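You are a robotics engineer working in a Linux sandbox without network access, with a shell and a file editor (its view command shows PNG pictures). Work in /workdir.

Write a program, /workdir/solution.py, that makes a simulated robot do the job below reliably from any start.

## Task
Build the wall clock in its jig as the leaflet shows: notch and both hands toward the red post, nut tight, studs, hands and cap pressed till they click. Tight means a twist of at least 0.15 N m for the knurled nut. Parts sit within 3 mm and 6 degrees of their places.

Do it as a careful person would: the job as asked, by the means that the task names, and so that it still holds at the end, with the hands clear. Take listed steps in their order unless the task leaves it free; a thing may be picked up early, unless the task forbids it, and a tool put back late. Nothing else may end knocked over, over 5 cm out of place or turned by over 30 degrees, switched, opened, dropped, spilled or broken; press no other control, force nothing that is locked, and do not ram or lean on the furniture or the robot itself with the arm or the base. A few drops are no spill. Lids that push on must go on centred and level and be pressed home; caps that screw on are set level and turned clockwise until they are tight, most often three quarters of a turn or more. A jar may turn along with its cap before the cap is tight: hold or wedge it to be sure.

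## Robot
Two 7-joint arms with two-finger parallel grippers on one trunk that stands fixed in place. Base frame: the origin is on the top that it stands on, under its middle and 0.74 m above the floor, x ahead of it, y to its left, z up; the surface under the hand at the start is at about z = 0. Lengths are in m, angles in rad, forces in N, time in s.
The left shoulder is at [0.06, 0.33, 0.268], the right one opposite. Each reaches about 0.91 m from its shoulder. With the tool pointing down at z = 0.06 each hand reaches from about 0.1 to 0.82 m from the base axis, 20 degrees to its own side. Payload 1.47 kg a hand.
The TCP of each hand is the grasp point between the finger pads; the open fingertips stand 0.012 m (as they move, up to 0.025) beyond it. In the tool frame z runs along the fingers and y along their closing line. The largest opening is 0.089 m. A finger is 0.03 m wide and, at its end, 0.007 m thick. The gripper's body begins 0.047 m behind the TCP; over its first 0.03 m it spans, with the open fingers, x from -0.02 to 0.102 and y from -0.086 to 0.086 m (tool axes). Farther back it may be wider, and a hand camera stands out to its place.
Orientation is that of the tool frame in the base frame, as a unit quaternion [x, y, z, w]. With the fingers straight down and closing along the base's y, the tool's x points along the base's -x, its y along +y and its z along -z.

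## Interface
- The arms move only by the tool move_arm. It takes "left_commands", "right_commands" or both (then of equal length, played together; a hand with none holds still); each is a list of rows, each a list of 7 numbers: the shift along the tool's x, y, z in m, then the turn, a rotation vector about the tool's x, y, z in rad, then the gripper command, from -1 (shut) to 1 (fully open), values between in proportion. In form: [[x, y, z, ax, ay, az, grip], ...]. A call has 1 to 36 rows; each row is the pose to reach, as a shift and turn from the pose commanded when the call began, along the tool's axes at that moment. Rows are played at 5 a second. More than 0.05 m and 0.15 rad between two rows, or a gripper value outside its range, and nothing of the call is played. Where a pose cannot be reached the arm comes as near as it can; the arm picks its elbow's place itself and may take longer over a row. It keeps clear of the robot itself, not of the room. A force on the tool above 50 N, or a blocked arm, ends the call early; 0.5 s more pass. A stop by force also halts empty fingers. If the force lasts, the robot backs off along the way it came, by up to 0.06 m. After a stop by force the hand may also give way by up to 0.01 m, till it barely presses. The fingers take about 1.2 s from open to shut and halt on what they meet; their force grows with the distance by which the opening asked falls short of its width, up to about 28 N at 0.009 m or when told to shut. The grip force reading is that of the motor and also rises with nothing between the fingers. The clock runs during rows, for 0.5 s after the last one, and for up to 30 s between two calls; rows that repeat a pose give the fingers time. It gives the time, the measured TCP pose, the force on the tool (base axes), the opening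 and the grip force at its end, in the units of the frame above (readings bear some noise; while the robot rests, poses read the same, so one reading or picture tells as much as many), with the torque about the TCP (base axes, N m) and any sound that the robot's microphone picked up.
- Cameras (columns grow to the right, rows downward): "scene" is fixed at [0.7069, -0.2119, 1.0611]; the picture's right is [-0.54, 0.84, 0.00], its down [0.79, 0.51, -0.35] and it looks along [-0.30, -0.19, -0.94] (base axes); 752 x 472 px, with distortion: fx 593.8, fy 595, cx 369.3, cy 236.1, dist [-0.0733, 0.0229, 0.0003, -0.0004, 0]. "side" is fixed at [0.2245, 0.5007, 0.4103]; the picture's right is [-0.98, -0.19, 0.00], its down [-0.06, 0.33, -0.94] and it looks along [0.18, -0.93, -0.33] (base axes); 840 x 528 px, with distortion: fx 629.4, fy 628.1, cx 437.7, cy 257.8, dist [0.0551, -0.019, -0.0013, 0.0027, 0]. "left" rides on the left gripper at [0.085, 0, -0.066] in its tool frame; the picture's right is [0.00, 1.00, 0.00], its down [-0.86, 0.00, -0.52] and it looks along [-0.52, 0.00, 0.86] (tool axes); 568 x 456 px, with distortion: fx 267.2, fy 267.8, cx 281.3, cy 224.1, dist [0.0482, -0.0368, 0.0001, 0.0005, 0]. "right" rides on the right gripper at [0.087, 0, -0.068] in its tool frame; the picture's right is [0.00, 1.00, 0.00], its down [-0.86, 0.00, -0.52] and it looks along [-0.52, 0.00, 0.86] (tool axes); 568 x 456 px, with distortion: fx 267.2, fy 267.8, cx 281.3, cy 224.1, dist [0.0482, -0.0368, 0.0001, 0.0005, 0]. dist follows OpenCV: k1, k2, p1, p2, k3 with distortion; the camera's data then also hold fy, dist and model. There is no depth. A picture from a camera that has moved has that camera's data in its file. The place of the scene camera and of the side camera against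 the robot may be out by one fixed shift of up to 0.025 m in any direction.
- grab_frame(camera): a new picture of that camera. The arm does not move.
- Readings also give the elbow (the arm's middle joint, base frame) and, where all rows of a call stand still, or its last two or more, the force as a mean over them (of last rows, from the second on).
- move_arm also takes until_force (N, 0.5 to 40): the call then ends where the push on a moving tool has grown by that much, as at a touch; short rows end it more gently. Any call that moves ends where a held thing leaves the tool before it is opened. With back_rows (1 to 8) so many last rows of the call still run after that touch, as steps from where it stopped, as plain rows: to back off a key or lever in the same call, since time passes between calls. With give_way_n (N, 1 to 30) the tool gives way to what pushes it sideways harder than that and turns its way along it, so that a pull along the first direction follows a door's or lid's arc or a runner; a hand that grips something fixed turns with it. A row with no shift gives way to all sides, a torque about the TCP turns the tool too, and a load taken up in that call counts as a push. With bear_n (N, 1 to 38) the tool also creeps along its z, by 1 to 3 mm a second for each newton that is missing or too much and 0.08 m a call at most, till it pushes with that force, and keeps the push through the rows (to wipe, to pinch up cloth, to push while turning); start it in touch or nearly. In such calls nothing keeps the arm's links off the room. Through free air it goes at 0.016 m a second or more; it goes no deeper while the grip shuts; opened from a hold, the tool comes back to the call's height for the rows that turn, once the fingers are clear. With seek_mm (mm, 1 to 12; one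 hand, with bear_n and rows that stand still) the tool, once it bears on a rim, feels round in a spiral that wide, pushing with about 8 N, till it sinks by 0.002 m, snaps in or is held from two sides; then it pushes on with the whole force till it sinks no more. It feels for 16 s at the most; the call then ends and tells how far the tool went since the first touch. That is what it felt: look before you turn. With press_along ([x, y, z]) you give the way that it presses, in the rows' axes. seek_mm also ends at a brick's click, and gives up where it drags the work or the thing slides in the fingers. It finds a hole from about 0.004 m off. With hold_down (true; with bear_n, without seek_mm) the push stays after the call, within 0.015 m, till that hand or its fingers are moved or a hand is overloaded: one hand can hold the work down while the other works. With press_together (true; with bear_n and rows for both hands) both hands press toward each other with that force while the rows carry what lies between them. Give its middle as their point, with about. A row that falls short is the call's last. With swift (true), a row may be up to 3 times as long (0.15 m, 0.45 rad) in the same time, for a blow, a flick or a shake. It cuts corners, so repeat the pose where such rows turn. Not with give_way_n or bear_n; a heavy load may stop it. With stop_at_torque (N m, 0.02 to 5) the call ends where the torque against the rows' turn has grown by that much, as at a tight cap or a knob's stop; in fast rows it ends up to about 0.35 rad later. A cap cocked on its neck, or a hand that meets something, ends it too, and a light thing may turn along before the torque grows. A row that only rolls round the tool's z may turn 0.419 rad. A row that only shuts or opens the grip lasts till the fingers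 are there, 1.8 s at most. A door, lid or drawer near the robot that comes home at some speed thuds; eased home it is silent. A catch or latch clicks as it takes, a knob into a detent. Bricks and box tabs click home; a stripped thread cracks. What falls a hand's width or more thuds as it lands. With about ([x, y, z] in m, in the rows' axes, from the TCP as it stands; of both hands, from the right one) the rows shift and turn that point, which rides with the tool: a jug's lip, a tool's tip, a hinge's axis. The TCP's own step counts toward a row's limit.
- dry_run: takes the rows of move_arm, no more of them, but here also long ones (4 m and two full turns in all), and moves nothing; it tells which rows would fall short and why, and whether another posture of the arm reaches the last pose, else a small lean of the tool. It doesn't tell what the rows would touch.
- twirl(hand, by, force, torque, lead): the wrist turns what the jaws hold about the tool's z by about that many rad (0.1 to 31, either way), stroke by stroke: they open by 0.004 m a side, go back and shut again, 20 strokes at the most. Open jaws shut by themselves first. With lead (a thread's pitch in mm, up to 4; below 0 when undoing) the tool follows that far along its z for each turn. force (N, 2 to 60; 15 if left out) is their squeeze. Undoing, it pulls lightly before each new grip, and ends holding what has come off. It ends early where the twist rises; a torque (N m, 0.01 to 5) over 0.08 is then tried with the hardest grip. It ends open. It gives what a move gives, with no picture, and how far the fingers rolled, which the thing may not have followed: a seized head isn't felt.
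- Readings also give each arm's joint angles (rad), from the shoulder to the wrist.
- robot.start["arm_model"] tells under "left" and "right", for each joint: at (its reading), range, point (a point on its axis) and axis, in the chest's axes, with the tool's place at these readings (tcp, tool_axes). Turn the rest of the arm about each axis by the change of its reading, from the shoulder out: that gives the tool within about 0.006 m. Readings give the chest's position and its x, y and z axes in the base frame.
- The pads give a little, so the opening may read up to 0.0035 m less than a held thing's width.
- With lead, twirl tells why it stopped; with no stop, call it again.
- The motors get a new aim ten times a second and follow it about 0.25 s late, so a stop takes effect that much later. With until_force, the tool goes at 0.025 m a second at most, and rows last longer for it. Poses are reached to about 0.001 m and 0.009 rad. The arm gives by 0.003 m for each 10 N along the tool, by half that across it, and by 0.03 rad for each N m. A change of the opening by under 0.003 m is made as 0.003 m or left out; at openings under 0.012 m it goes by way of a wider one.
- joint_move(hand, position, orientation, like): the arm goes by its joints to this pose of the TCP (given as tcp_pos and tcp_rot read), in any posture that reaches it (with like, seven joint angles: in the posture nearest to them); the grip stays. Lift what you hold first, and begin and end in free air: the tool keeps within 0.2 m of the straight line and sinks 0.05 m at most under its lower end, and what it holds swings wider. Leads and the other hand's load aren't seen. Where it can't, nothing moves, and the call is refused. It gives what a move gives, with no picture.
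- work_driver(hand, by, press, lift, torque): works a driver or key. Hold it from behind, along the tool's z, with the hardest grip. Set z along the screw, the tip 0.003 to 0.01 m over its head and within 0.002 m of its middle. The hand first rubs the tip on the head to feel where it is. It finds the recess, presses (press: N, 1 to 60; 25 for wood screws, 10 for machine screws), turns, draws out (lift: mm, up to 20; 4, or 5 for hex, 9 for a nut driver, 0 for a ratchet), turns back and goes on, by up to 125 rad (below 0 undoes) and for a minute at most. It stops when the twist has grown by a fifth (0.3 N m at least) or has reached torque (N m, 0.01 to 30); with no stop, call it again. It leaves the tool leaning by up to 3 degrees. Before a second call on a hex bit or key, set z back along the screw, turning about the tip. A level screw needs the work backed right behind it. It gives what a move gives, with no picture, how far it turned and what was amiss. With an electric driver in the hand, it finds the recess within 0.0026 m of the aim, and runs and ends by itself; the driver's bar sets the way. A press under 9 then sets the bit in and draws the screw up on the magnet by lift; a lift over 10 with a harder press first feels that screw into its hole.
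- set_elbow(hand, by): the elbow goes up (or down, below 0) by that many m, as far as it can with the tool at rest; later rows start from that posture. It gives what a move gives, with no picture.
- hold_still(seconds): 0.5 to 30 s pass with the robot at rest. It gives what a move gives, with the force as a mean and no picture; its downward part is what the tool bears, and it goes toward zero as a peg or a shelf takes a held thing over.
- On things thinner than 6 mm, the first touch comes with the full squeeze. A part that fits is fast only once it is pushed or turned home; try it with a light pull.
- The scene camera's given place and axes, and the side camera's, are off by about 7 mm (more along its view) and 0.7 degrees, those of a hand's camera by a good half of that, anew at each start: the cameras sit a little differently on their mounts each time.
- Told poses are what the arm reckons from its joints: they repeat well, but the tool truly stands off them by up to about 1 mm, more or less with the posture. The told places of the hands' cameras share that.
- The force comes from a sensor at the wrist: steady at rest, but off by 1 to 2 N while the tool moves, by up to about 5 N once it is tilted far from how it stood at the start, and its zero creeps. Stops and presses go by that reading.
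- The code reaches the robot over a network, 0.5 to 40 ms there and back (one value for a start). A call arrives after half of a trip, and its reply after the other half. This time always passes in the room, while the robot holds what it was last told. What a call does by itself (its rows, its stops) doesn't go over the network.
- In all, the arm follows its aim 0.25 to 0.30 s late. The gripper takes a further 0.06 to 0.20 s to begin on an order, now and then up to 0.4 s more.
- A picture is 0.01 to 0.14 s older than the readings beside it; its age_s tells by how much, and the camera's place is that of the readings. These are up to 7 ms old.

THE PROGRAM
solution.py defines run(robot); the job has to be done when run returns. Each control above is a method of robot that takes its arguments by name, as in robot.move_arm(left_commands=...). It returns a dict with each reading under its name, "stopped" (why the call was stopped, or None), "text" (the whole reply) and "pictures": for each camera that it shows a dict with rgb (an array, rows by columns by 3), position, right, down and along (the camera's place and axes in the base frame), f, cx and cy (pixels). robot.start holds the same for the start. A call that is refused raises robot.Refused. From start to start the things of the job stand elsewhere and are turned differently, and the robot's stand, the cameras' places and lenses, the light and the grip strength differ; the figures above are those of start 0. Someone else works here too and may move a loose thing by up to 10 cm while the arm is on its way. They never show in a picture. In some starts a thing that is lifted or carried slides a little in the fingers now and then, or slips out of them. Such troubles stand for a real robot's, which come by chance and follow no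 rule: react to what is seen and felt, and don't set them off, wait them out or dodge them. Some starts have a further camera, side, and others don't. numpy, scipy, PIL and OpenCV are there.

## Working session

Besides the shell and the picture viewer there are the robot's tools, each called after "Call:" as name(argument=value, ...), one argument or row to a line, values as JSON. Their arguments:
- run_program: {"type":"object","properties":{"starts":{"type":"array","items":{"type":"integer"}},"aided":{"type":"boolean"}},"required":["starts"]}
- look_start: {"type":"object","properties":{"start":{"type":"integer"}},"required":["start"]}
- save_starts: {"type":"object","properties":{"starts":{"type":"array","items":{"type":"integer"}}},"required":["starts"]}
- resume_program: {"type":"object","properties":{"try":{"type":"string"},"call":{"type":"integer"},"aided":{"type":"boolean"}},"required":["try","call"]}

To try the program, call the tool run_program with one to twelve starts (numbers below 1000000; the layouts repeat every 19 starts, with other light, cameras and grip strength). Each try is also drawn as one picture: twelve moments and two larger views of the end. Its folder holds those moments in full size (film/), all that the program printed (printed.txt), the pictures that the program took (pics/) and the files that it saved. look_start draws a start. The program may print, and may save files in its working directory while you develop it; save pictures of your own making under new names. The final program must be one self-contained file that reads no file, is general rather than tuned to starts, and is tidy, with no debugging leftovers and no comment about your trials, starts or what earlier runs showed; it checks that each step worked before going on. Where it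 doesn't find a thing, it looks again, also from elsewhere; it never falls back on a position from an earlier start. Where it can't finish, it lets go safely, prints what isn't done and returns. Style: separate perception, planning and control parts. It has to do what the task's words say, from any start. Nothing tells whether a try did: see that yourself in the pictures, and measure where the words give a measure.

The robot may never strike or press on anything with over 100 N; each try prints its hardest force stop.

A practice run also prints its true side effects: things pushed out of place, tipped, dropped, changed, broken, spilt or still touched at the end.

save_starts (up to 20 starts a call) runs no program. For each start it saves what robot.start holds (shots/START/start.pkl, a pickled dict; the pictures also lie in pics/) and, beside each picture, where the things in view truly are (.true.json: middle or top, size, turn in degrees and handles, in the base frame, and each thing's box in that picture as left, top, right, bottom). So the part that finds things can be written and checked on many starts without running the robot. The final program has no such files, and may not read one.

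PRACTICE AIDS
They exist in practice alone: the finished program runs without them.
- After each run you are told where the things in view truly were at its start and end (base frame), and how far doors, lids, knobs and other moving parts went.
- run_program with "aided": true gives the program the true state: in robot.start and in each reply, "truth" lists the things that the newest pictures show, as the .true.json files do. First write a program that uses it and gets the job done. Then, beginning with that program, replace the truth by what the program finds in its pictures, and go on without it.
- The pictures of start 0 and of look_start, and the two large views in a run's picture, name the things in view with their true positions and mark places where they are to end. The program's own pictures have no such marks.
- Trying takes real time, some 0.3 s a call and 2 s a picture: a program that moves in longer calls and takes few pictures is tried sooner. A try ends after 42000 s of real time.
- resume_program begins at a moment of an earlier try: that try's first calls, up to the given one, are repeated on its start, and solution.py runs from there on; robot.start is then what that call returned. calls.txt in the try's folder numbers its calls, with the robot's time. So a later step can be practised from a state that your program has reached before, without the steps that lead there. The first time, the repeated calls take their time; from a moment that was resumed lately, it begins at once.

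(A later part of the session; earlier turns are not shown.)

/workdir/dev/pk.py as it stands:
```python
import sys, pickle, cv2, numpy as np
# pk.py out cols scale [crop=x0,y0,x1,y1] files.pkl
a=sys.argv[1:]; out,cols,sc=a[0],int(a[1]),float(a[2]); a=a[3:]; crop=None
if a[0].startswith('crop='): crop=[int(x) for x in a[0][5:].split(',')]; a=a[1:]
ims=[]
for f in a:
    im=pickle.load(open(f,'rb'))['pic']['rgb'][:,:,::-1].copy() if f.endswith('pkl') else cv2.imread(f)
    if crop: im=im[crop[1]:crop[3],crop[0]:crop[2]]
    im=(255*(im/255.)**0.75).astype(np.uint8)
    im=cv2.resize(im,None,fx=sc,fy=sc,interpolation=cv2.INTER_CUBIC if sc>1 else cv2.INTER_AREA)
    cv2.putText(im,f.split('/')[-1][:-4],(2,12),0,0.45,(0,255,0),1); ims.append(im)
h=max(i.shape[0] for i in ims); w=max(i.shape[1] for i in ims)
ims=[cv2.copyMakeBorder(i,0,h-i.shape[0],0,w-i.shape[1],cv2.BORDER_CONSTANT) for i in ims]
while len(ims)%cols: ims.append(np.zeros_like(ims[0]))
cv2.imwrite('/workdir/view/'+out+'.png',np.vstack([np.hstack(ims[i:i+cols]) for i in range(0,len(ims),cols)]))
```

View /workdir/view/m.png

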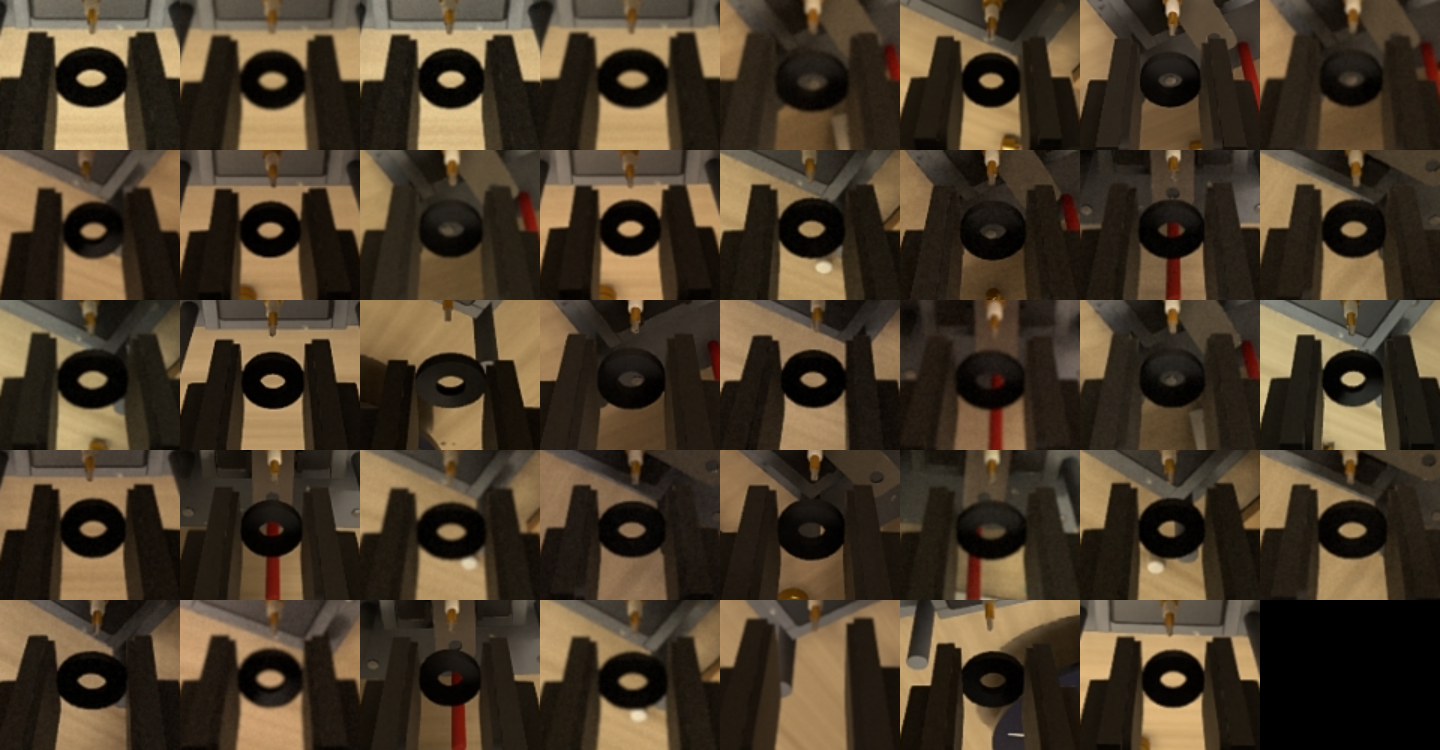

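```bash
cd /workdir && cat src/40_control.py; grep -h "left the tool\|leaves the tool\|left the" runs/0[34]*/calls.txt | sed 's/[0-9.]\+/N/g' | cut -c1-200 | sort | uniq -c | sort -rn | head
```

```text
# ======================================================================================================================
# Control
# ======================================================================================================================

class Arm:
    """Moves one arm and keeps its latest readings."""

    HARDEST_PRESS = 45

    def __init__(self, robot, side):
        self.robot, self.side = robot, side
        self.reply = robot.start
        self.kinematics = Kinematics(robot.start, side)
        self.planner = Planner(self.kinematics)
        self.aim = self.pose
        self.grip = self.grip_for(self.opening)
        self.snaps = 0  # how many have been heard
        self.lost_load = False

    @property
    def pose(self):
        return make_pose(self.reading("tcp_pos"), Rotation.from_quat(self.reading("tcp_rot")).as_matrix())

    @property
    def posture(self):
        return self.reading("joint angles")

    @property
    def opening(self):
        return float(self.reading("gripper_width"))

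    @property
    def asked_opening(self):
        return (self.grip + 1) / 2 * FULL_OPENING

    @property
    def wrench(self):
        return np.r_[self.reading("wrist_force"), self.reading("wrist_torque")]

    def reading(self, name):
        return np.array(self.reply[f"{self.side}_{name}"], float)

    @staticmethod
    def grip_for(opening):
        return float(np.clip(2 * opening / FULL_OPENING - 1, -1, 1))

    def call(self, control, aim, **arguments):
        """Runs a control and keeps track of the commanded pose, from which the next rows count."""
        _LOG['calls'] += 1  #DBG
        self.reply = getattr(self.robot, control)(**arguments)
        _LOG['t'] = self.reply['t']  #DBG
        self.snaps += "snap" in str(self.reply.get("heard"))
        self.lost_load |= "left the tool" in str(self.reply["stopped"])
        miss = np.eye(4) if aim is None else inverse(aim) @ self.pose
        off_course = np.linalg.norm(miss[:3, 3]) > 0.0016 or np.linalg.norm(turn_of(miss)) > 0.02
        self.aim = self.pose if aim is None or off_course else aim
        log('   ', control, {k: v for k, v in arguments.items() if 'commands' not in k and k not in ('position', 'orientation', 'like', 'hand')} or '', 'p', mm(self.pose[:3, 3]), 'OFF %s %.3f' % (mm(miss[:3, 3]), np.linalg.norm(turn_of(miss))) if off_course else '', 'F', self.wrench[:3], 'w', mm(self.opening), ' | '.join(l for l in self.reply['text'].split('\n') if not l.startswith(('t:', 'left_', 'right_', 'chest')) and 'joints allow' not in l))  #DBG
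        if 'hook' in _LOG: _LOG['hook'](self)  #DBG
        return self.reply

    def rows(self, poses):
        steps = inverse(self.aim) @ np.array(poses)
        return {f"{self.side}_commands": [[*map(float, step[:3, 3]), *map(float, turn_of(step)), self.grip] for step in steps]}

    def play(self, poses, **options):
        """Passes the poses, one a row."""
        return self.call("move_arm", poses[-1], **self.rows(poses), **options)

    def can_pass(self, poses):
        """Whether the robot itself expects to get through these poses from where it stands."""
        _LOG['calls'] += 1  #DBG
        text = self.robot.dry_run(**self.rows(poses))["text"]
        if "would fall short" in text: log('DRY', text[text.find('would fall'):][:200])  #DBG
        return "would fall short" not in text

    def line(self, target, stride=0.03, swing=0.12, about=(0, 0, 0)):
        """Poses that lead from the commanded pose to the target while the tool's point `about` goes straight."""
        start, end = self.aim @ make_pose(about), target @ make_pose(about)
        step = inverse(start) @ end
        shift, turn = step[:3, 3], turn_of(step)
        count = int(np.ceil(max(np.linalg.norm(shift) / stride, np.linalg.norm(turn) / swing, 1)))
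        count = max(min(count, 34), int(np.linalg.norm(shift) / 0.04) + 1, int(np.linalg.norm(turn) / 0.13) + 1)
        return [start @ make_pose(shift * share, turn * share) @ make_pose(-np.array(about))
                for share in np.arange(1, count + 1) / count]

    def move(self, target, stride=0.03, swing=0.12, about=(0, 0, 0), rest=0, **options):
        """Goes straight to the target pose and tells whether it got there."""
        poses = self.line(target, stride, swing, about)
        reply = self.play(poses + poses[-1:] * rest, **options)
        return not reply["stopped"] and np.linalg.norm(self.pose[:3, 3] - target[:3, 3]) < 0.003

    def shift(self, shift, **options):
        return self.move(shifted(self.aim, shift), **options)

    def settle(self, target, away, tolerance=0.00025, about=(0, 0, 0)):
        """Comes up to the target from `away` again and again until the tool's point `about` lands squarely on it."""
        axis, wanted = unit(away), place(target, about)
        aim = target
        for attempt in range(8):
            self.play(self.line(shifted(aim, away)) + [aim, aim])
            miss = place(self.pose, about) - wanted
            across = miss - axis * (miss @ axis)
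            if np.linalg.norm(across) < tolerance * (1 + attempt / 6) or self.lost_load:
                break
            aim = shifted(aim, -across * (0.8 if np.linalg.norm(across) > 0.0006 else 0.35))
        return miss

    def touch(self, shift, force=3.0, stride=0.001):
        """Feels along the shift and tells whether it met something."""
        target = shifted(self.aim, shift)
        start = self.aim
        touched = bool(self.play(self.line(target, stride), until_force=force)["stopped"])
        if touched:
            way = unit(shift)
            self.aim = shifted(start, way * ((self.pose[:3, 3] - start[:3, 3]) @ way))
        return touched

    def press(self, unloaded, depth, off_centre=0.0):
        """Bears down from a touch, step by step and without sideways load, until something snaps; then eases off.

        With `off_centre` the push is shared between the open fingers so that it acts that far along the tool's y."""
        start, snaps, load = self.aim, self.snaps, np.zeros(6)
        compliance = self.kinematics.compliance(self.posture)
        lever, hinge = start[:3, :3] @ (0, off_centre, fingertip(self.opening)), start[:3, 0]
        for _ in range(20):
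            push = min(4.0, self.HARDEST_PRESS + 1 - load[2]) * Z - load[:3] * (0.7, 0.7, 0)
            imbalance = (load[3:] - np.cross(lever, load[:3])) @ hinge if off_centre else 0.0
            give = compliance @ np.r_[push, np.cross(lever, push) - imbalance * hinge]
            aim = shifted(turned(self.aim, self.aim[:3, 3], -give[3:]), -give[:3])
            reply = self.play([aim] * 3)
            load = self.wrench - unloaded
            log('  press', load, mm(self.pose[:3, 3] - start[:3, 3]), self.snaps > snaps, 'at', mm((load[3:] - np.cross(lever, load[:3])) @ hinge / max(load[2], 1)), 'turn', np.degrees(turn_of(inverse(start) @ self.pose)).round(2))  #DBG
            if reply["stopped"]:
                break
            self.aim = aim
            if self.snaps > snaps or load[2] > self.HARDEST_PRESS or start[2, 3] - self.pose[2, 3] > depth:
                break
        self.move(start, stride=0.005, swing=0.01)

    def seek(self):
        """Lets the tool feel round for a hole on whose rim its load stands."""
        self.play([self.aim] * 3, bear_n=5, seek_mm=3, press_along=[*map(float, -self.aim[2, :3])])
        self.aim = self.pose

    def set_opening(self, opening):
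        self.grip = self.grip_for(opening)
        self.play([self.aim])

    def wait(self, seconds=0.6):
        self.call("hold_still", self.aim, seconds=seconds)

    def follow(self, route, target):
        """Passes the postures of a route by joint moves and ends at the target pose; a refused leg is halved."""
        stops = []
        for first, last in zip(route, route[1:]):
            ends = self.kinematics.forward(np.linspace(first, last, 5))[:, :3, 3]
            length = np.linalg.norm(np.diff(ends, axis=0), axis=1).sum()
            sag = min(ends[0, 2], ends[-1, 2]) - ends[:, 2].min()
            count = int(max(length / 0.4, np.abs(last - first)[:6].max() / 1.3, min(sag / 0.02, 2))) + 1
            stops += list(np.linspace(first, last, count + 1)[1:])
        for _ in range(len(stops) + 30):
            pose = self.kinematics.forward(stops[0])[0] if len(stops) > 1 else target
            try:
                self.call("joint_move", pose, hand=self.side, position=[*map(float, pose[:3, 3])],
                          orientation=[*map(float, Rotation.from_matrix(pose[:3, :3]).as_quat())],
                          like=[*map(float, stops[0])])
            except self.robot.Refused as refusal:
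                log('refused', refusal, self.posture, stops[0])  #DBG
                if np.abs(stops[0] - self.posture).max() < 0.15:
                    return False
                stops.insert(0, (stops[0] + self.posture) / 2)
                continue
            stray = np.abs(self.posture - stops.pop(0)).max()
            if stray > 0.25: log('POSTURE differs', stray, self.posture)  #DBG
            if self.reply["stopped"] or (stops and stray > 0.6):
                return False
            if not stops:
                return True
        return False

    def picture(self, camera=None):
        camera = camera or self.side
        _LOG['calls'] += 1  #DBG
        self.grabbed = self.robot.grab_frame(camera=camera)  #DBG
        return self.grabbed["pictures"][camera]  #DBG
        return self.robot.grab_frame(camera=camera)["pictures"][camera]
```

```bash
cd /workdir && cat src/34_grasps.py
```

```text
# ----------------------------------------------------------------------------------------------------------------------
# Grasps
# ----------------------------------------------------------------------------------------------------------------------

TIP = fingertip(0.015)
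ALL_ROUND = np.arange(12) * np.pi / 6
PAD_END = TIP - 0.002
STUD_OFFSET = -0.0115  # a stud is held at the pads' edge, so that its pin stands clear of the fingers


@dataclass
class Grasp:
    tool: np.ndarray
    width: float  # of the part between the pads
    gap: float = 0.011  # by how much more the jaws are open before they shut
    cost: float = 0.0
    spare: float = 0.001  # the fingertips feel for what the part lies on and stay this far off it; None if they don't
    from_above: bool = False  # whether the hand comes straight down rather than along its fingers

    @property
    def way(self):
        return -Z if self.from_above else self.tool[:3, 2]

    def back(self, distance):
        return shifted(self.tool, -distance * self.way)

    def chain(self):
        """Above the part, and at the part with enough lift for the clearance from its support not to count."""
        return [self.back(0.025), shifted(self.tool, 0.0025 * Z)]

    def likeness(self, other):
        """1 if the fingers stand as they do in the other grasp; near 0 if they are elsewhere or turned by half a radian."""
        step = inverse(self.tool) @ other.tool
        return np.exp((abs(step[1, 1]) + step[2, 2] - 2) / 0.04 - (np.linalg.norm(step[:3, 3]) / 0.02) ** 2)

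    def following(self, old, new):
        """The grasp after its part has turned out to lie at the new pose rather than the old one."""
        tool = turned(self.tool, old[:3, 3], turn_of(new @ inverse(old)) * Z)
        return replace(self, tool=shifted(tool, (new - old)[:3, 3] * (1, 1, 0)))


def fingers_at(point, yaw, lean=0.0, offset=0.0):
    """The tool pose that has a point between the fingertips, `offset` from their middle toward the camera."""
    return hand_down(point, yaw, lean) @ make_pose((-offset, 0, -TIP))


def lowest_corner(tool):
    return place(tool, [(-FINGER_HALF_WIDTH, 0, TIP), (FINGER_HALF_WIDTH, 0, TIP)])[:, 2].min()


def squared(held):
    """The pose of a part in the tool frame once the pads have centred it and turned its flanks to themselves."""
    axis = held[:3, 2]
    if abs(axis[1]) > 0.7:
        return held
    return shifted(turned(held, held[:3, 3], np.cross(axis, unit(axis * (1, 0, 1)))), -held[1, 3] * Y)


def distinct(grasps, count, step):
    """The best grasps that differ by about this step in how the hand is turned."""
    chosen = {}
    for grasp in sorted(grasps, key=lambda grasp: grasp.cost):
        chosen.setdefault(tuple(np.round(grasp.tool[:3, ::2] / step).flat), grasp)
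    return list(chosen.values())[:count]


def part_grasps(part, pose, solids, awkward=False):
    """The grasps of a flat part, however it lies, that bring the pads far enough down its edges.

    The pads end short of the fingertips, so on a bare surface only the corners of far-leaning fingers get a hold.
    For a part in an `awkward` place, more turns, offsets and openings of the hand are tried."""
    solids = [solid for solid in solids if solid.distance(pose[:3, 3]) < 0.2] + part_solids(part, pose)[1:] * (part is not HANGER)
    slants = [(0.0, 0.0), (-0.2, -0.009), (0.2, 0.009), (-0.6, -0.013), (0.6, 0.013), (-1.15, -0.0214)]
    slants += [(0.0, -0.011), (0.0, 0.011), (-0.9, -0.0165)] * awkward
    turns = np.arange(24) * np.pi / 12 if awkward else ALL_ROUND
    if part is HANGER or (part.blade and not awkward):
        turns = ALL_ROUND[::6]
    along = np.arctan2(-pose[0, 1], pose[1, 1]) if part.blade else np.arctan2(pose[1, 2], pose[0, 2] + 1e-9)
    sinks = np.linspace(0, max(part.height / 2 - part.tips, 0.0025), 9)
    width, grasps = 2 * part.radius, []
    for gap in (0.012, 0.005)[:1 + awkward]:
        balls = np.r_[gripper_balls(width + gap), gripper_balls(width)[:56]]
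        for (rank, x), turn, (lean, offset) in itertools.product(enumerate(part.grips), turns, slants):
            edge = place(pose, x * X + np.linspace(0, part.height, 21)[:, None] * Z)
            tool = fingers_at(edge[10], along + turn, lean, offset)
            tool = shifted(tool, (edge[10, 2] - lowest_corner(tool)) * Z)
            centres = place(tool, balls[:, :3]) - np.r_[-0.02, -0.01, sinks][:, None, None] * Z
            free = int(np.cumprod((distance_to(solids, centres) - balls[:, 3]).min(1) > -0.0005).sum()) - 2
            if free <= 0:
                continue
            tool, grounded = shifted(tool, -sinks[free - 1] * Z), free < len(sinks)
            across, upward, ahead = place(inverse(tool), edge).T
            hold = part.height * np.mean((np.abs(across) < FINGER_HALF_WIDTH) & (ahead < PAD_END))
            if hold > 0.0006:
                cost = (2.2 * abs(lean) ** 0.5 + 1500 * max(0.0018 - hold, 0) + 0.5 * grounded + 0.2 * rank + 30 * abs(offset) * (lean == 0)
                        + 1.0 * (gap < 0.01) + 2.0 * abs(np.sin(turn)) * bool(part.blade) + 3 * abs(upward[-1] - upward[0]) / part.height)
                grasps.append(Grasp(tool, width, gap, cost, 0.0 if grounded else None, True))
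    return distinct(grasps, 70, 0.4) if awkward else distinct(grasps, 14, 0.1)


def mounting_grasps(item, level):
    """The grasps in which a loose part can be mounted; there are none if it lies the wrong way."""
    foot = item.centre * (1, 1, 0) + (level + 0.001) * Z
    if item.body is STUD_BODY:
        tools = [fingers_at(foot, np.arctan2(item.axis[1], item.axis[0]), 0, STUD_OFFSET)] if abs(item.axis[2]) < 0.15 else []
    else:
        tools = [fingers_at(foot + 0.001 * Z, yaw) for yaw in ALL_ROUND] if item.axis[2] > 0.98 else []
    return [Grasp(tool, item.body.width) for tool in tools]


def regrasp(body, pose):
    """A grasp in which a loose part could be mounted once it has been let go at this pose and has come to rest."""
    axis = pose[:3, 2] * (1, 1, 0) + 1e-6 * X if body is STUD_BODY else Z
    return mounting_grasps(Item(body, axis_pose(body, place(pose, body.middle), axis)), 0.004)[0]


def bites(item):
    """The ways for the jaws to shut on a loose part: yaws, turns away from them, line of touch, width and cost."""
    body, along = item.body, np.arctan2(item.axis[1], item.axis[0])
    flank = place(item.pose, np.linspace(0, body.height, 21)[:, None] * Z)
    if abs(item.axis[2]) > 0.97:
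        yield [0.0], np.arange(48) * np.pi / 24, flank, body.width, np.zeros(48)
    else:
        turns = np.array([0, -0.2, 0.2, -0.4, 0.4] if body is STUD_BODY else [0.0])
        yield [along, along + np.pi], turns, flank, body.width, 2 * np.abs(turns)
    if body is STUD_BODY and abs(item.axis[2]) < 0.15:
        ends = place(item.pose, (body.height - STUD_PIN) / 2 * Z) + np.linspace(-0.002, 0.002, 9)[:, None] * Z
        yield [along - np.pi / 2, along + np.pi / 2], np.zeros(1), ends, body.height + STUD_PIN, np.full(1, 0.8)


def shifting_grasps(item, level, gap, solids):
    """The best grasps of any kind, the jaws open by `gap` more than the part is wide, that keep the gripper clear."""
    solids = [solid for solid in solids if solid.distance(item.centre) < 0.3]
    best_offset = STUD_OFFSET if item.body is STUD_BODY and abs(item.axis[2]) > 0.97 else 0.0
    leans = np.outer((0.3, 0.6, 0.85, 1.05), (-1, 1)).ravel().tolist() + [0.0]
    offsets = np.outer((0.006, 0.0105, 0.013), (-1, 1)).ravel().tolist() + [0.0]
    grasps = []
    for yaws, turns, touch, width, turn_costs in bites(item):
        middle, balls = touch.mean(0), gripper_balls(width + gap)
        spins = np.array([turned(np.eye(4), middle, turn * Z) for turn in turns])
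        for yaw, lean, offset, lift in itertools.product(yaws, leans, offsets, (0.001, 0.003, 0.005)):
            tool = fingers_at(middle, yaw, lean, offset)
            tool = tool @ make_pose(Z * (lowest_corner(tool) - level - lift) / np.cos(lean))
            x, _, z = place(inverse(tool), touch).T
            hold = np.linalg.norm(touch[-1] - touch[0]) * np.mean((np.abs(x) < FINGER_HALF_WIDTH - 0.002) & (z < PAD_END))
            if hold > 0.0035:
                tools = spins @ tool
                centres = np.einsum("nab,mb->nma", tools[:, :3, :3], balls[:, :3]) + tools[:, None, :3, 3] + 0.0025 * Z
                clearances = (distance_to(solids, centres) - balls[:, 3]).min(1)
                costs = (0.8 * abs(lean) + 25 * abs(offset - best_offset) + 150 * max(0.007 - hold, 0) + turn_costs
                         + 500 * np.maximum(0.0035 - clearances, 0) + 0.0075 / gap)
                grasps += [Grasp(tools[index], width, gap, costs[index]) for index in np.flatnonzero(clearances > 0.0002)]
    return distinct(grasps, 60, 0.4)


def setting_down(thing, held):
    """The best two ways, each a cost and a tool pose, to set a part down at the origin so that it comes to rest the right way."""
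    options = []
    for lean in np.arange(-23, 17) * 0.05:
        tool = hand_down(np.zeros(3), 0.0, lean)
        tool = shifted(tool, -place(tool @ held, thing.middle))
        underside, tilt = thing.underside(tool @ held), np.arccos(np.clip((tool @ held)[2, 2], -1, 1))
        floor = min(underside, lowest_corner(tool))
        if thing is STUD_BODY:
            tilt = max(abs(np.pi / 2 - tilt) - 0.45 * (abs(held[2, 2]) > 0.8), 0)
        elif thing not in (CAP_BODY, HOUR, MINUTE):
            tilt = min(tilt, np.pi - tilt)
        options.append((6 * tilt + 150 * (underside - floor) + 0.1 * abs(lean), shifted(tool, -floor * Z)))
    return sorted(options, key=lambda option: option[0])[:2]


def righting_costs(grasps, thing, pose):
    """For each grasp of a part that lies at the pose, how hard it would be to set it down the right way."""
    return np.array([setting_down(thing, squared(inverse(grasp.tool) @ pose))[0][0] for grasp in grasps])


@dataclass
class Pinch:
    """A way to take the face by its rim: at an angle from the notch, with the tool's y up (1) or down (-1)."""
    angle: float
    side: int

    OPENING, DEPTH, PITCH, TILT, CARRY = 0.018, 0.016, np.radians(22), np.radians(8), 0.122

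    def tool(self, face, pitch=0.0, depth=DEPTH):
        out, up = heading(self.angle), self.side * Z
        rim = out * FACE_RADIUS - FACE_THICKNESS / 2 * Z
        flat = make_pose(rim + out * (TIP - depth), np.array([np.cross(out, up), up, -out]).T)
        return face @ turned(flat, rim, pitch * np.cross(out, Z))

    def scoop(self, face, share):
        """The stand is too low for a level hand, so the hand comes in pitched and tips the face up to meet it."""
        out = heading(self.angle)
        tipped = face @ turned(np.eye(4), -out * STAND_RADIUS - FACE_THICKNESS * Z, share * self.TILT * np.cross(out, Z))
        return self.tool(tipped, (1 - share) * self.PITCH)

    def chain(self, face, seat):
        """From before the face on its stand to behind the face on its seat."""
        lifted, over = (shifted(pose, (self.CARRY - pose[2, 3]) * Z) for pose in (face, seat))
        halfway = flat_pose(*(lifted + over)[:2, 3] / 2, yaw_of(lifted + over), self.CARRY)
        return [self.tool(face, self.PITCH, -0.015), self.scoop(face, 0), self.scoop(face, 1),
                self.tool(lifted), self.tool(halfway), *self.ending(seat)]

    def ending(self, seat):
        """Over the seat, on it, and drawn back from it."""
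        face = shifted(seat, FACE_THICKNESS * Z)
        return [self.tool(shifted(face, (self.CARRY - face[2, 3]) * Z)), self.tool(face), self.tool(face, depth=-0.008)]


def notch_hook(face, turn, height, side, flip, lean):
    """The tool pose that has one finger of the jaws, open by 0.05, in the notch of a face turned on its stand."""
    upright = hand_down((0.1095, side * 0.0285, fingertip(0.05) + height), flip)
    return face @ flat_pose(0, 0, turn) @ flat_pose(0.007 * max(-lean, 0), 0) @ turned(upright, (0.0945, 0, height), lean * Y)


class HoleSearch:
    """Works out how a held part is off from the places and heights at which it was stopped on its way down.

    Each barrier is given by the height of its top, its x in the part's frame and the play that the part has on it.
    A part that rests on a barrier may seem to be lower than that by `give`."""

    def __init__(self, barriers, spreads, give=0.0025):
        self.barriers, self.give = sorted(barriers, reverse=True), give
        random = np.random.default_rng(0)
        self.errors = random.normal(size=(4000, 3)) * spreads * random.choice([1, 2, 4], (4000, 1))
        self.weights = np.exp(-0.3 * np.linalg.norm(self.errors / np.maximum(spreads, 1e-9), axis=1))

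    def is_through(self, height):
        return height < self.barriers[-1][0] - self.give

    def explains(self, height):
        return any(abs(top - height) < 0.0018 for top, _, _ in self.barriers)

    def chances(self, offsets):
        """For each barrier, error and offset (x, y, yaw), the chance of passing."""
        x, y, yaw = np.moveaxis(self.errors + np.asarray(offsets)[..., None, :], -1, 0)
        return np.array([0.5 + 0.47 * np.tanh((play + 0.0002 - np.hypot(x, y + arm * yaw)) / 0.0003) for _, arm, play in self.barriers])

    def stopped(self, offset, height):
        """Takes a stop into account and tells the offset to try next."""
        index = int(np.argmin([abs(top - height) for top, _, _ in self.barriers]))
        chances = self.chances(offset)
        self.weights = self.weights * chances[:index].prod(0) * (1 - chances[index])
        self.weights /= self.weights.sum()
        trials = -self.errors[np.random.default_rng(0).choice(len(self.errors), 150, p=self.weights)]
        return trials[np.argmax(self.chances(trials).prod(0) @ self.weights)]


def shaft_barriers(hole, seat):
    """The steps of the shaft that a part with this hole has to pass."""
    return [(top, 0.0, max(hole - radius, 0.0003)) for radius, top in SHAFT_STEPS if top > seat + 0.002]
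```

```bash
cd /workdir && grep -n "left the tool" runs/0[34]*/log.txt | cut -c1-260; for s in 1 2 3 5 6 8 9 11; do echo "== $s"; grep -E "INJECT DROP|DROPPED|SKIPPED" runs/041_start$s/log.txt | cut -c1-140; done
```

```text
runs/030_start3/log.txt:187:[171 252 185]     move_arm  p [346.5 317.8  45.5]  F [0.1 0.2 0.2] w 20.0 stopped in row 1 (left hand): the held thing left the tool; the commanded pose is now the measured one
runs/035_start24/log.txt:179:[164 234 280]     move_arm  p [ 460.9 -314.3   45.1]  F [0.1 0.3 0.2] w 20.0 stopped in row 1 (right hand): the held thing left the tool; the commanded pose is now the measured one
runs/035_start29/log.txt:960:[847 1236 1887]     joint_move  p [ 522.8 -499.   145.8] OFF [  7.66 -92.52   7.45] 0.094 F [1.4 2.2 1.5] w 0.0 stopped (right hand): the held thing left the tool; the commanded pose is now the measured one
runs/036_start31/log.txt:146:[127 186 260]     joint_move  p [ 299.9 -160.9  106.6] OFF [  44.89 -303.23   42.46] 1.359 F [0.  0.1 1.4] w 0.0 stopped (right hand): the held thing left the tool; the commanded pose is now the measured one
runs/036_start37/log.txt:318:[288 381 471]     move_arm  p [ 500.  -201.5   61.9]  F [ 0.1 -0.5 -0.3] w 0.0 stopped in row 4 (right hand): the held thing left the tool; the commanded pose is now the measured one
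runs/037_start29/log.txt:129:[115 180 214]     move_arm  p [ 518.2 -470.    74.1] OFF [ 0.01  0.03 80.98] 0.002 F [0.3 0.1 0.1] w 0.0 stopped in row 1 (right hand): the held thing left the tool; the commanded pose is now the measured one
runs/037_start29/log.txt:585:[259 378 387]     move_arm  p [ 575.1 -333.4   85.7]  F [0.1 0.1 0. ] w 0.0 stopped in row 2 (right hand): the held thing left the tool; the commanded pose is now the measured one
runs/039_start31/log.txt:89:[78 129 107]     move_arm  p [ 460.1 -275.1   35.6] OFF [ 2.48  1.61 -4.9 ] 0.008 F [-0.8 -0.5  1.7] w 0.0 stopped in row 1 (right hand): the held thing left the tool; the commanded pose is now the measured one
runs/040_start33/log.txt:217:[195 272 244]     move_arm  p [381.9 283.2  45.4]  F [-0.4  0.   0.2] w 20.0 stopped in row 1 (left hand): the held thing left the tool; the commanded pose is now the measured one
runs/040_start37/log.txt:466:[418 721 791]     joint_move  p [ 625.9 -224.8   66.6] OFF [-39.7  -54.03 -20.71] 0.733 F [-0.6  1.3 -0.4] w 0.0 stopped (right hand): the held thing left the tool; the commanded pose is now the measured one
runs/041_start1/log.txt:235:[215 303 357]     move_arm  p [ 352.  -299.5   54.4] OFF [-0.18 -0.17 25.68] 0.003 F [0.1 0.  0.2] w 18.7 stopped in row 1 (right hand): the held thing left the tool; the commanded pose is now the measured one
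runs/041_start11/log.txt:158:[125 181 221]     move_arm  p [279.2 316.2  47.6]  F [0.2 0.3 0.5] w 20.8 stopped in row 1 (left hand): the held thing left the tool; the commanded pose is now the measured one
runs/041_start11/log.txt:160:[127 184 225]     move_arm  p [279.2 316.2  47.6]  F [0.2 0.1 0.5] w 21.6 stopped in row 1 (left hand): the held thing left the tool; the commanded pose is now the measured one
runs/041_start11/log.txt:165:[131 188 231]     move_arm  p [279.1 316.3  56.6] OFF [ 5.41 -0.63 25.39] 0.002 F [0.3 0.1 0.7] w 19.2 stopped in row 1 (left hand): the held thing left the tool; the commanded pose is now the measured one
runs/041_start5/log.txt:181:[164 249 315]     move_arm {'until_force': 5} p [ 547.3 -215.    39.1] OFF [-0.22  0.58 -6.02] 0.003 F [ 0.8  0.7 -0.2] w 0.0 stopped in row 2 (right hand): the held thing left the tool; the commanded pose is now the measured one
runs/041_start5/log.txt:305:[266 370 422]     move_arm  p [ 460.7 -313.9   45.3]  F [0.3 0.2 0.2] w 20.8 stopped in row 1 (right hand): the held thing left the tool; the commanded pose is now the measured one
runs/041_start5/log.txt:307:[268 372 426]     move_arm  p [ 460.6 -313.9   45.3]  F [0.4 0.2 0.3] w 20.8 stopped in row 1 (right hand): the held thing left the tool; the commanded pose is now the measured one
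runs/041_start5/log.txt:309:[270 376 429]     move_arm  p [ 460.6 -313.9   45.3]  F [0.6 0.2 0.2] w 20.8 stopped in row 1 (right hand): the held thing left the tool; the commanded pose is now the measured one
runs/041_start5/log.txt:1066:[916 1404 1783]     joint_move  p [ 425.4 -275.3  139.2] OFF [  30.12 -184.51   12.31] 0.942 F [ 0.7  1.3 -1.2] w 0.0 stopped (right hand): the held thing left the tool; the commanded pose is now the measured one
== 1
[217 307 362] DROPPED rubber washer at [  37.29 -169.59   33.  ]
[262 357 405] INJECT DROPPED rubber washer 4 [  0.61   0.34 126.52]
[268 364 409] DROPPED rubber washer at [ -0.21  -0.13 126.99]
[461 593 599] INJECT DROPPED brass washer 2 [  34.86 -221.18   73.5 ]
[468 604 607] DROPPED brass washer at [  0.27  -0.97 126.8 ]
[531 682 667] SKIPPED the brass washer
[552 710 691] INJECT DROPPED nut 1 [135.93  -0.55  34.39]
[558 718 696] DROPPED nut at [135.86  -0.48  34.49]
[1083 1677 1669] DROPPED hour hand at [ 0.07 -0.03  0.  ]
[2060 2929 2482] SKIPPED the hour hand
[2077 2951 2499] INJECT DROPPED minute hand 3 [-100.5   -83.95  155.26]
[2085 2962 2506] DROPPED minute hand at [ -0.1    0.33 127.19]
[2198 3093 2597] SKIPPED the minute hand
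[2240 3149 2652] DROPPED cap at [ 0.07 -0.03  0.  ]
[2965 4185 3365] SKIPPED the cap
== 2
[80 148 231] INJECT DROPPED nut 4 [-206.23  116.08   38.96]
[86 156 239] DROPPED nut at [-206.46  116.05   38.86]
[214 319 391] INJECT DROPPED hanger 3 [ -0.01   0.72 127.66]
[220 326 395] DROPPED hanger at [  0.17   0.06 127.46]
[262 384 444] SKIPPED the hanger
[279 407 466] INJECT DROPPED rubber washer 4 [  0.16   0.16 127.24]
[285 414 471] DROPPED rubber washer at [ -0.16  -0.45 127.44]
[447 604 627] SKIPPED the rubber washer
[984 1499 1942] INJECT DROPPED hour hand 4 [ -0.36  -0.01 127.16]
[990 1507 1947] DROPPED hour hand at [  0.42  -0.36 127.06]
[1260 1886 2200] SKIPPED the hour hand
== 3
[76 130 194] INJECT DROPPED stud 2 [-85.81 -93.29  63.71]
[83 142 205] DROPPED stud at [-225.01   75.29   46.06]
[253 381 432] INJECT DROPPED hanger 5 [206.35 -52.51 278.47]
[260 391 439] DROPPED hanger at [  0.35  -0.05 126.83]
[329 468 499] SKIPPED the hanger
[346 489 521] INJECT DROPPED rubber washer 3 [  0.03  -0.34 127.17]
[352 498 526] DROPPED rubber washer at [ -0.39   0.22 127.07]
[467 616 626] SKIPPED the rubber washer
[1034 1623 1779] INJECT DROPPED hour hand 3 [  0.9    0.   126.78]
[1040 1631 1784] DROPPED hour hand at [  1.39  -1.16 126.98]
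[1142 1753 1869] SKIPPED the hour hand
== 5
[80 139 211] INJECT DROPPED nut 2 [-165.08  -88.26   60.43]
[87 150 220] DROPPED nut at [-160.41 -139.54   40.02]
[167 255 321] DROPPED nut at [-159.7  -140.3     8.13]
[216 316 375] INJECT DROPPED hanger 3 [  0.33   0.25 126.8 ]
[222 323 380] DROPPED hanger at [  0.4    0.33 126.7 ]
[254 354 409] SKIPPED the hanger
[292 399 451] INJECT DROPPED rubber washer 3 [ -28.34 -131.4   126.69]
[299 409 457] DROPPED rubber washer at [ -0.16  -0.7  126.89]
[871 1344 1743] INJECT DROPPED hour hand 3 [ 15.   -71.88 127.99]
[878 1353 1748] DROPPED hour hand at [  0.43   0.55 126.79]
[900 1381 1769] SKIPPED the hour hand
[918 1406 1784] DROPPED minute hand at [ -30.34 -185.59  114.22]
== 6
[200 286 361] INJECT DROPPED brass washer 3 [  0.69   1.02 126.72]
[206 293 366] DROPPED brass washer at [  0.91   0.67 126.62]
[281 381 439] SKIPPED the brass washer
[694 1087 1587] INJECT DROPPED hour hand 2 [  36.48 -140.86   69.93]
[702 1097 1594] DROPPED hour hand at [  0.53   0.45 126.43]
[724 1125 1618] SKIPPED the hour hand
[738 1145 1631] INJECT DROPPED minute hand 2 [  37.24 -250.35   68.75]
[745 1154 1636] DROPPED minute hand at [  0.11   0.35 126.45]
[817 1238 1692] SKIPPED the minute hand
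[871 1311 1742] INJECT DROPPED cap 3 [  1.78  -0.32 127.12]
[877 1318 1746] DROPPED cap at [  0.18  -0.21 127.42]
[1010 1548 1965] SKIPPED the cap
== 8
[145 207 274] INJECT DROPPED rubber washer 3 [  0.26   1.35 126.77]
[151 214 278] DROPPED rubber washer at [ -0.26   0.38 126.76]
[233 294 346] SKIPPED the rubber washer
[291 379 427] INJECT DROPPED brass washer 3 [  1.13   0.82 126.08]
[297 386 432] DROPPED brass washer at [  0.46   0.63 126.58]
[331 428 467] SKIPPED the brass washer
[832 1262 1678] INJECT DROPPED minute hand 6 [  0.3   -0.26 126.79]
[838 1268 1681] DROPPED minute hand at [  0.13  -0.34 126.49]
[948 1395 1765] SKIPPED the minute hand
[990 1448 1802] INJECT DROPPED cap 3 [ -0.19  -0.54 126.69]
[996 1456 1806] DROPPED cap at [ -0.12   0.24 126.69]
[1468 2108 2251] SKIPPED the cap
== 9
[168 238 303] INJECT DROPPED rubber washer 3 [ -0.49   0.49 127.27]
[174 244 308] DROPPED rubber washer at [ -0.17  -0.19 127.17]
[590 744 695] SKIPPED the rubber washer
[1123 1625 1938] INJECT DROPPED hour hand 3 [ -0.3    0.41 127.07]
[1129 1632 1942] DROPPED hour hand at [  0.12   0.03 126.97]
[1199 1722 2004] SKIPPED the hour hand
[1214 1744 2018] INJECT DROPPED minute hand 3 [  0.74  -0.84 127.  ]
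[1220 1752 2022] DROPPED minute hand at [  0.11  -0.35 126.6 ]
[1319 1864 2099] SKIPPED the minute hand
[1342 1894 2118] INJECT DROPPED cap 3 [  0.58   0.07 126.82]
[1347 1901 2123] DROPPED cap at [  0.3    0.21 126.52]
== 11
[75 120 161] INJECT DROPPED hanger 3 [  0.29  -0.92 126.54]
[81 128 167] DROPPED hanger at [  0.29  -0.92 126.54]
[111 162 201] SKIPPED the hanger
[133 192 236] DROPPED rubber washer at [ -54.42 -157.97   32.77]
[369 473 469] SKIPPED the rubber washer
[462 598 601] INJECT DROPPED nut 1 [140.32  55.79  37.31]
[468 606 606] DROPPED nut at [140.39  55.72  37.11]
[1032 1584 1885] INJECT DROPPED minute hand 6 [  1.11  -1.6  126.37]
[1038 1592 1889] DROPPED minute hand at [  1.54  -2.03 126.87]
[1143 1718 1977] SKIPPED the minute hand
[1226 1852 2245] DROPPED cap at [ 1.55 -1.53  0.  ]
[1729 2769 3348] SKIPPED the cap
```

```bash
cd /workdir && sed -n 226,240p runs/041_start1/log.txt | cut -c1-200; echo; sed -n 153,168p runs/041_start11/log.txt | cut -c1-200; echo; sed -n 302,318p runs/041_start5/log.txt | cut -c1-200; python3 dev/pk.py m 2 1.0 runs/041_start1/0222_dropped.pkl runs/041_start11/01*_dropped.pkl 2>&1 | tail -1; ls runs/041_start11/*dropped*
```

```text
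[209 297 350] part rubber washer [-0.8   0.04  1.8 ] 2.6905156584751966e-13 0.8766233766233766 lean 0.0 cost 2.4957147459758744e-08 0.04562306824291043
[209 297 350]     TRUTH rubber washer minus expected: tool [-0.6  0.1  1.3] jig [ 0.6  0.2 -1.3] yaw 0 tilt 0 0 [0.022, 0.025]
[210 297 351] scene [-7.01 11.13  8.44] -0.32793921174135365 0.8531468531468531 0.8531468531468531
[211 299 352]     move_arm  p [ 351.9 -299.5   60.2]  F [0.4 0.1 0. ] w 32.8 
[212 301 353]     move_arm {'until_force': 4} p [ 352.1 -299.4   45.1]  F [0.2 0.2 0.2] w 32.8 
[212 301 353]   take: touched False short 0.02
[213 302 354]     move_arm  p [ 352.1 -299.5   45.1]  F [0.4 0.6 0.3] w 17.5 
[214 303 356]     hold_still {'seconds': 0.5} p [ 351.9 -299.7   45.1]  F [ 0.6 -0.2 -0.1] w 18.7 
[214 303 356]   held [ 0.44  0.17 21.3 ] 18.7
[215 303 357]     move_arm  p [ 352.  -299.5   54.4] OFF [-0.18 -0.17 25.68] 0.003 F [0.1 0.  0.2] w 18.7 stopped in row 1 (right hand): the held thing left the tool; the commanded pose is now the mea
[216 305 359]     hold_still {'seconds': 1.5} p [ 351.9 -299.6   54.3]  F [ 0.2 -0.1  0.1] w 18.7 
[216 305 359] RAISED the rubber washer slipped out of the fingers
[216 305 359] TROUBLE the rubber washer the rubber washer slipped out of the fingers 
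[217 307 362]     move_arm  p [ 351.4 -299.6  156. ]  F [0.5 0.  0.3] w 18.7 
[217 307 362] DROPPED rubber washer at [  37.29 -169.59   33.  ]

[121 176 215]     TRUTH rubber washer minus expected: tool [-0.4 -0.1  1.4] jig [ 0.7 -0.2 -1.3] yaw 0 tilt 0 0 [0.022, 0.025]
[122 176 216] scene [-16.93  10.79   0.45] 0.289375255738983 0.8439108061749572 0.8439108061749572
[123 177 217]     move_arm  p [279.7 316.3  62.7]  F [0.2 0.1 0.4] w 32.8 
[124 179 218]     move_arm {'until_force': 4} p [279.5 316.5  47.4]  F [0.4 0.2 0.6] w 32.8 
[124 179 218]   take: touched False short -0.16
[125 181 221]     move_arm  p [279.2 316.2  47.6]  F [0.2 0.3 0.5] w 20.8 stopped in row 1 (left hand): the held thing left the tool; the commanded pose is now the measured one
[126 182 222]     move_arm  p [279.2 316.2  47.6]  F [0.3 0.1 0.8] w 32.8 
[127 184 225]     move_arm  p [279.2 316.2  47.6]  F [0.2 0.1 0.5] w 21.6 stopped in row 1 (left hand): the held thing left the tool; the commanded pose is now the measured one
[128 185 226]     move_arm  p [279.2 316.2  47.5]  F [0.2 0.3 0.6] w 32.8 
[129 186 228]     move_arm  p [279.2 316.2  47.7]  F [0.4 0.1 0.9] w 16.9 
[130 187 230]     hold_still {'seconds': 0.5} p [279.1 316.2  47.6]  F [0.2 0.2 0.6] w 19.2 
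[130 187 230]   held [ 8.34  0.69 22.62] 19.2
[131 188 231]     move_arm  p [279.1 316.3  56.6] OFF [ 5.41 -0.63 25.39] 0.002 F [0.3 0.1 0.7] w 19.2 stopped in row 1 (left hand): the held thing left the tool; the commanded pose is now the measure
[132 190 234]     hold_still {'seconds': 1.5} p [279.2 316.3  56.6]  F [0.2 0.2 0.8] w 19.2 
[132 190 234] RAISED the rubber washer slipped out of the fingers
[132 190 234] TROUBLE the rubber washer the rubber washer slipped out of the fingers 

[264 366 418]     move_arm  p [ 460.6 -314.    59.9]  F [0.3 0.  0. ] w 32.6 
[265 368 420]     move_arm {'until_force': 4} p [ 460.8 -313.9   45.2]  F [0.3 0.2 0.2] w 32.6 
[265 368 420]   take: touched False short 0.12
[266 370 422]     move_arm  p [ 460.7 -313.9   45.3]  F [0.3 0.2 0.2] w 20.8 stopped in row 1 (right hand): the held thing left the tool; the commanded pose is now the measured one
[267 371 423]     move_arm  p [ 460.6 -313.9   45.2]  F [0.5 0.1 0.3] w 32.6 
[268 372 426]     move_arm  p [ 460.6 -313.9   45.3]  F [0.4 0.2 0.3] w 20.8 stopped in row 1 (right hand): the held thing left the tool; the commanded pose is now the measured one
[269 374 427]     move_arm  p [ 460.6 -313.9   45.2]  F [0.4 0.2 0.3] w 32.6 
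[270 376 429]     move_arm  p [ 460.6 -313.9   45.3]  F [0.6 0.2 0.2] w 20.8 stopped in row 1 (right hand): the held thing left the tool; the commanded pose is now the measured one
[271 377 430]     move_arm  p [ 460.6 -313.9   45.2]  F [0.4 0.1 0. ] w 32.6 
[272 378 431]     hold_still {'seconds': 0.5} p [ 460.6 -313.9   45.2]  F [0.2 0.1 0.2] w 32.6 
[273 378 431]     move_arm  p [ 460.6 -313.9   45.2]  F [0.3 0.1 0.4] w 32.6 
[274 380 432]     move_arm  p [ 460.1 -313.8   80.5]  F [0.3 0.2 0.2] w 32.6 
[274 380 432] RAISED the fingers missed the rubber washer
[274 380 432] TROUBLE the rubber washer the fingers missed the rubber washer 
[275 381 433]     move_arm  p [ 460.3 -313.7  156.2]  F [0.4 0.  0.1] w 32.6 
[276 383 435]     move_arm  p [ 460.3 -313.8  155.8]  F [0.4 0.  0. ] w 32.6 
[277 384 436]     joint_move  p [ 442.3 -359.9  101.5]  F [ 0.3 -0.1  0.3] w 32.6 
runs/041_start11/0087_dropped.pkl
runs/041_start11/0090_dropped.pkl
runs/041_start11/0140_dropped.pkl
runs/041_start11/0143_dropped.pkl
runs/041_start11/0473_dropped.pkl
runs/041_start11/0476_dropped.pkl
```

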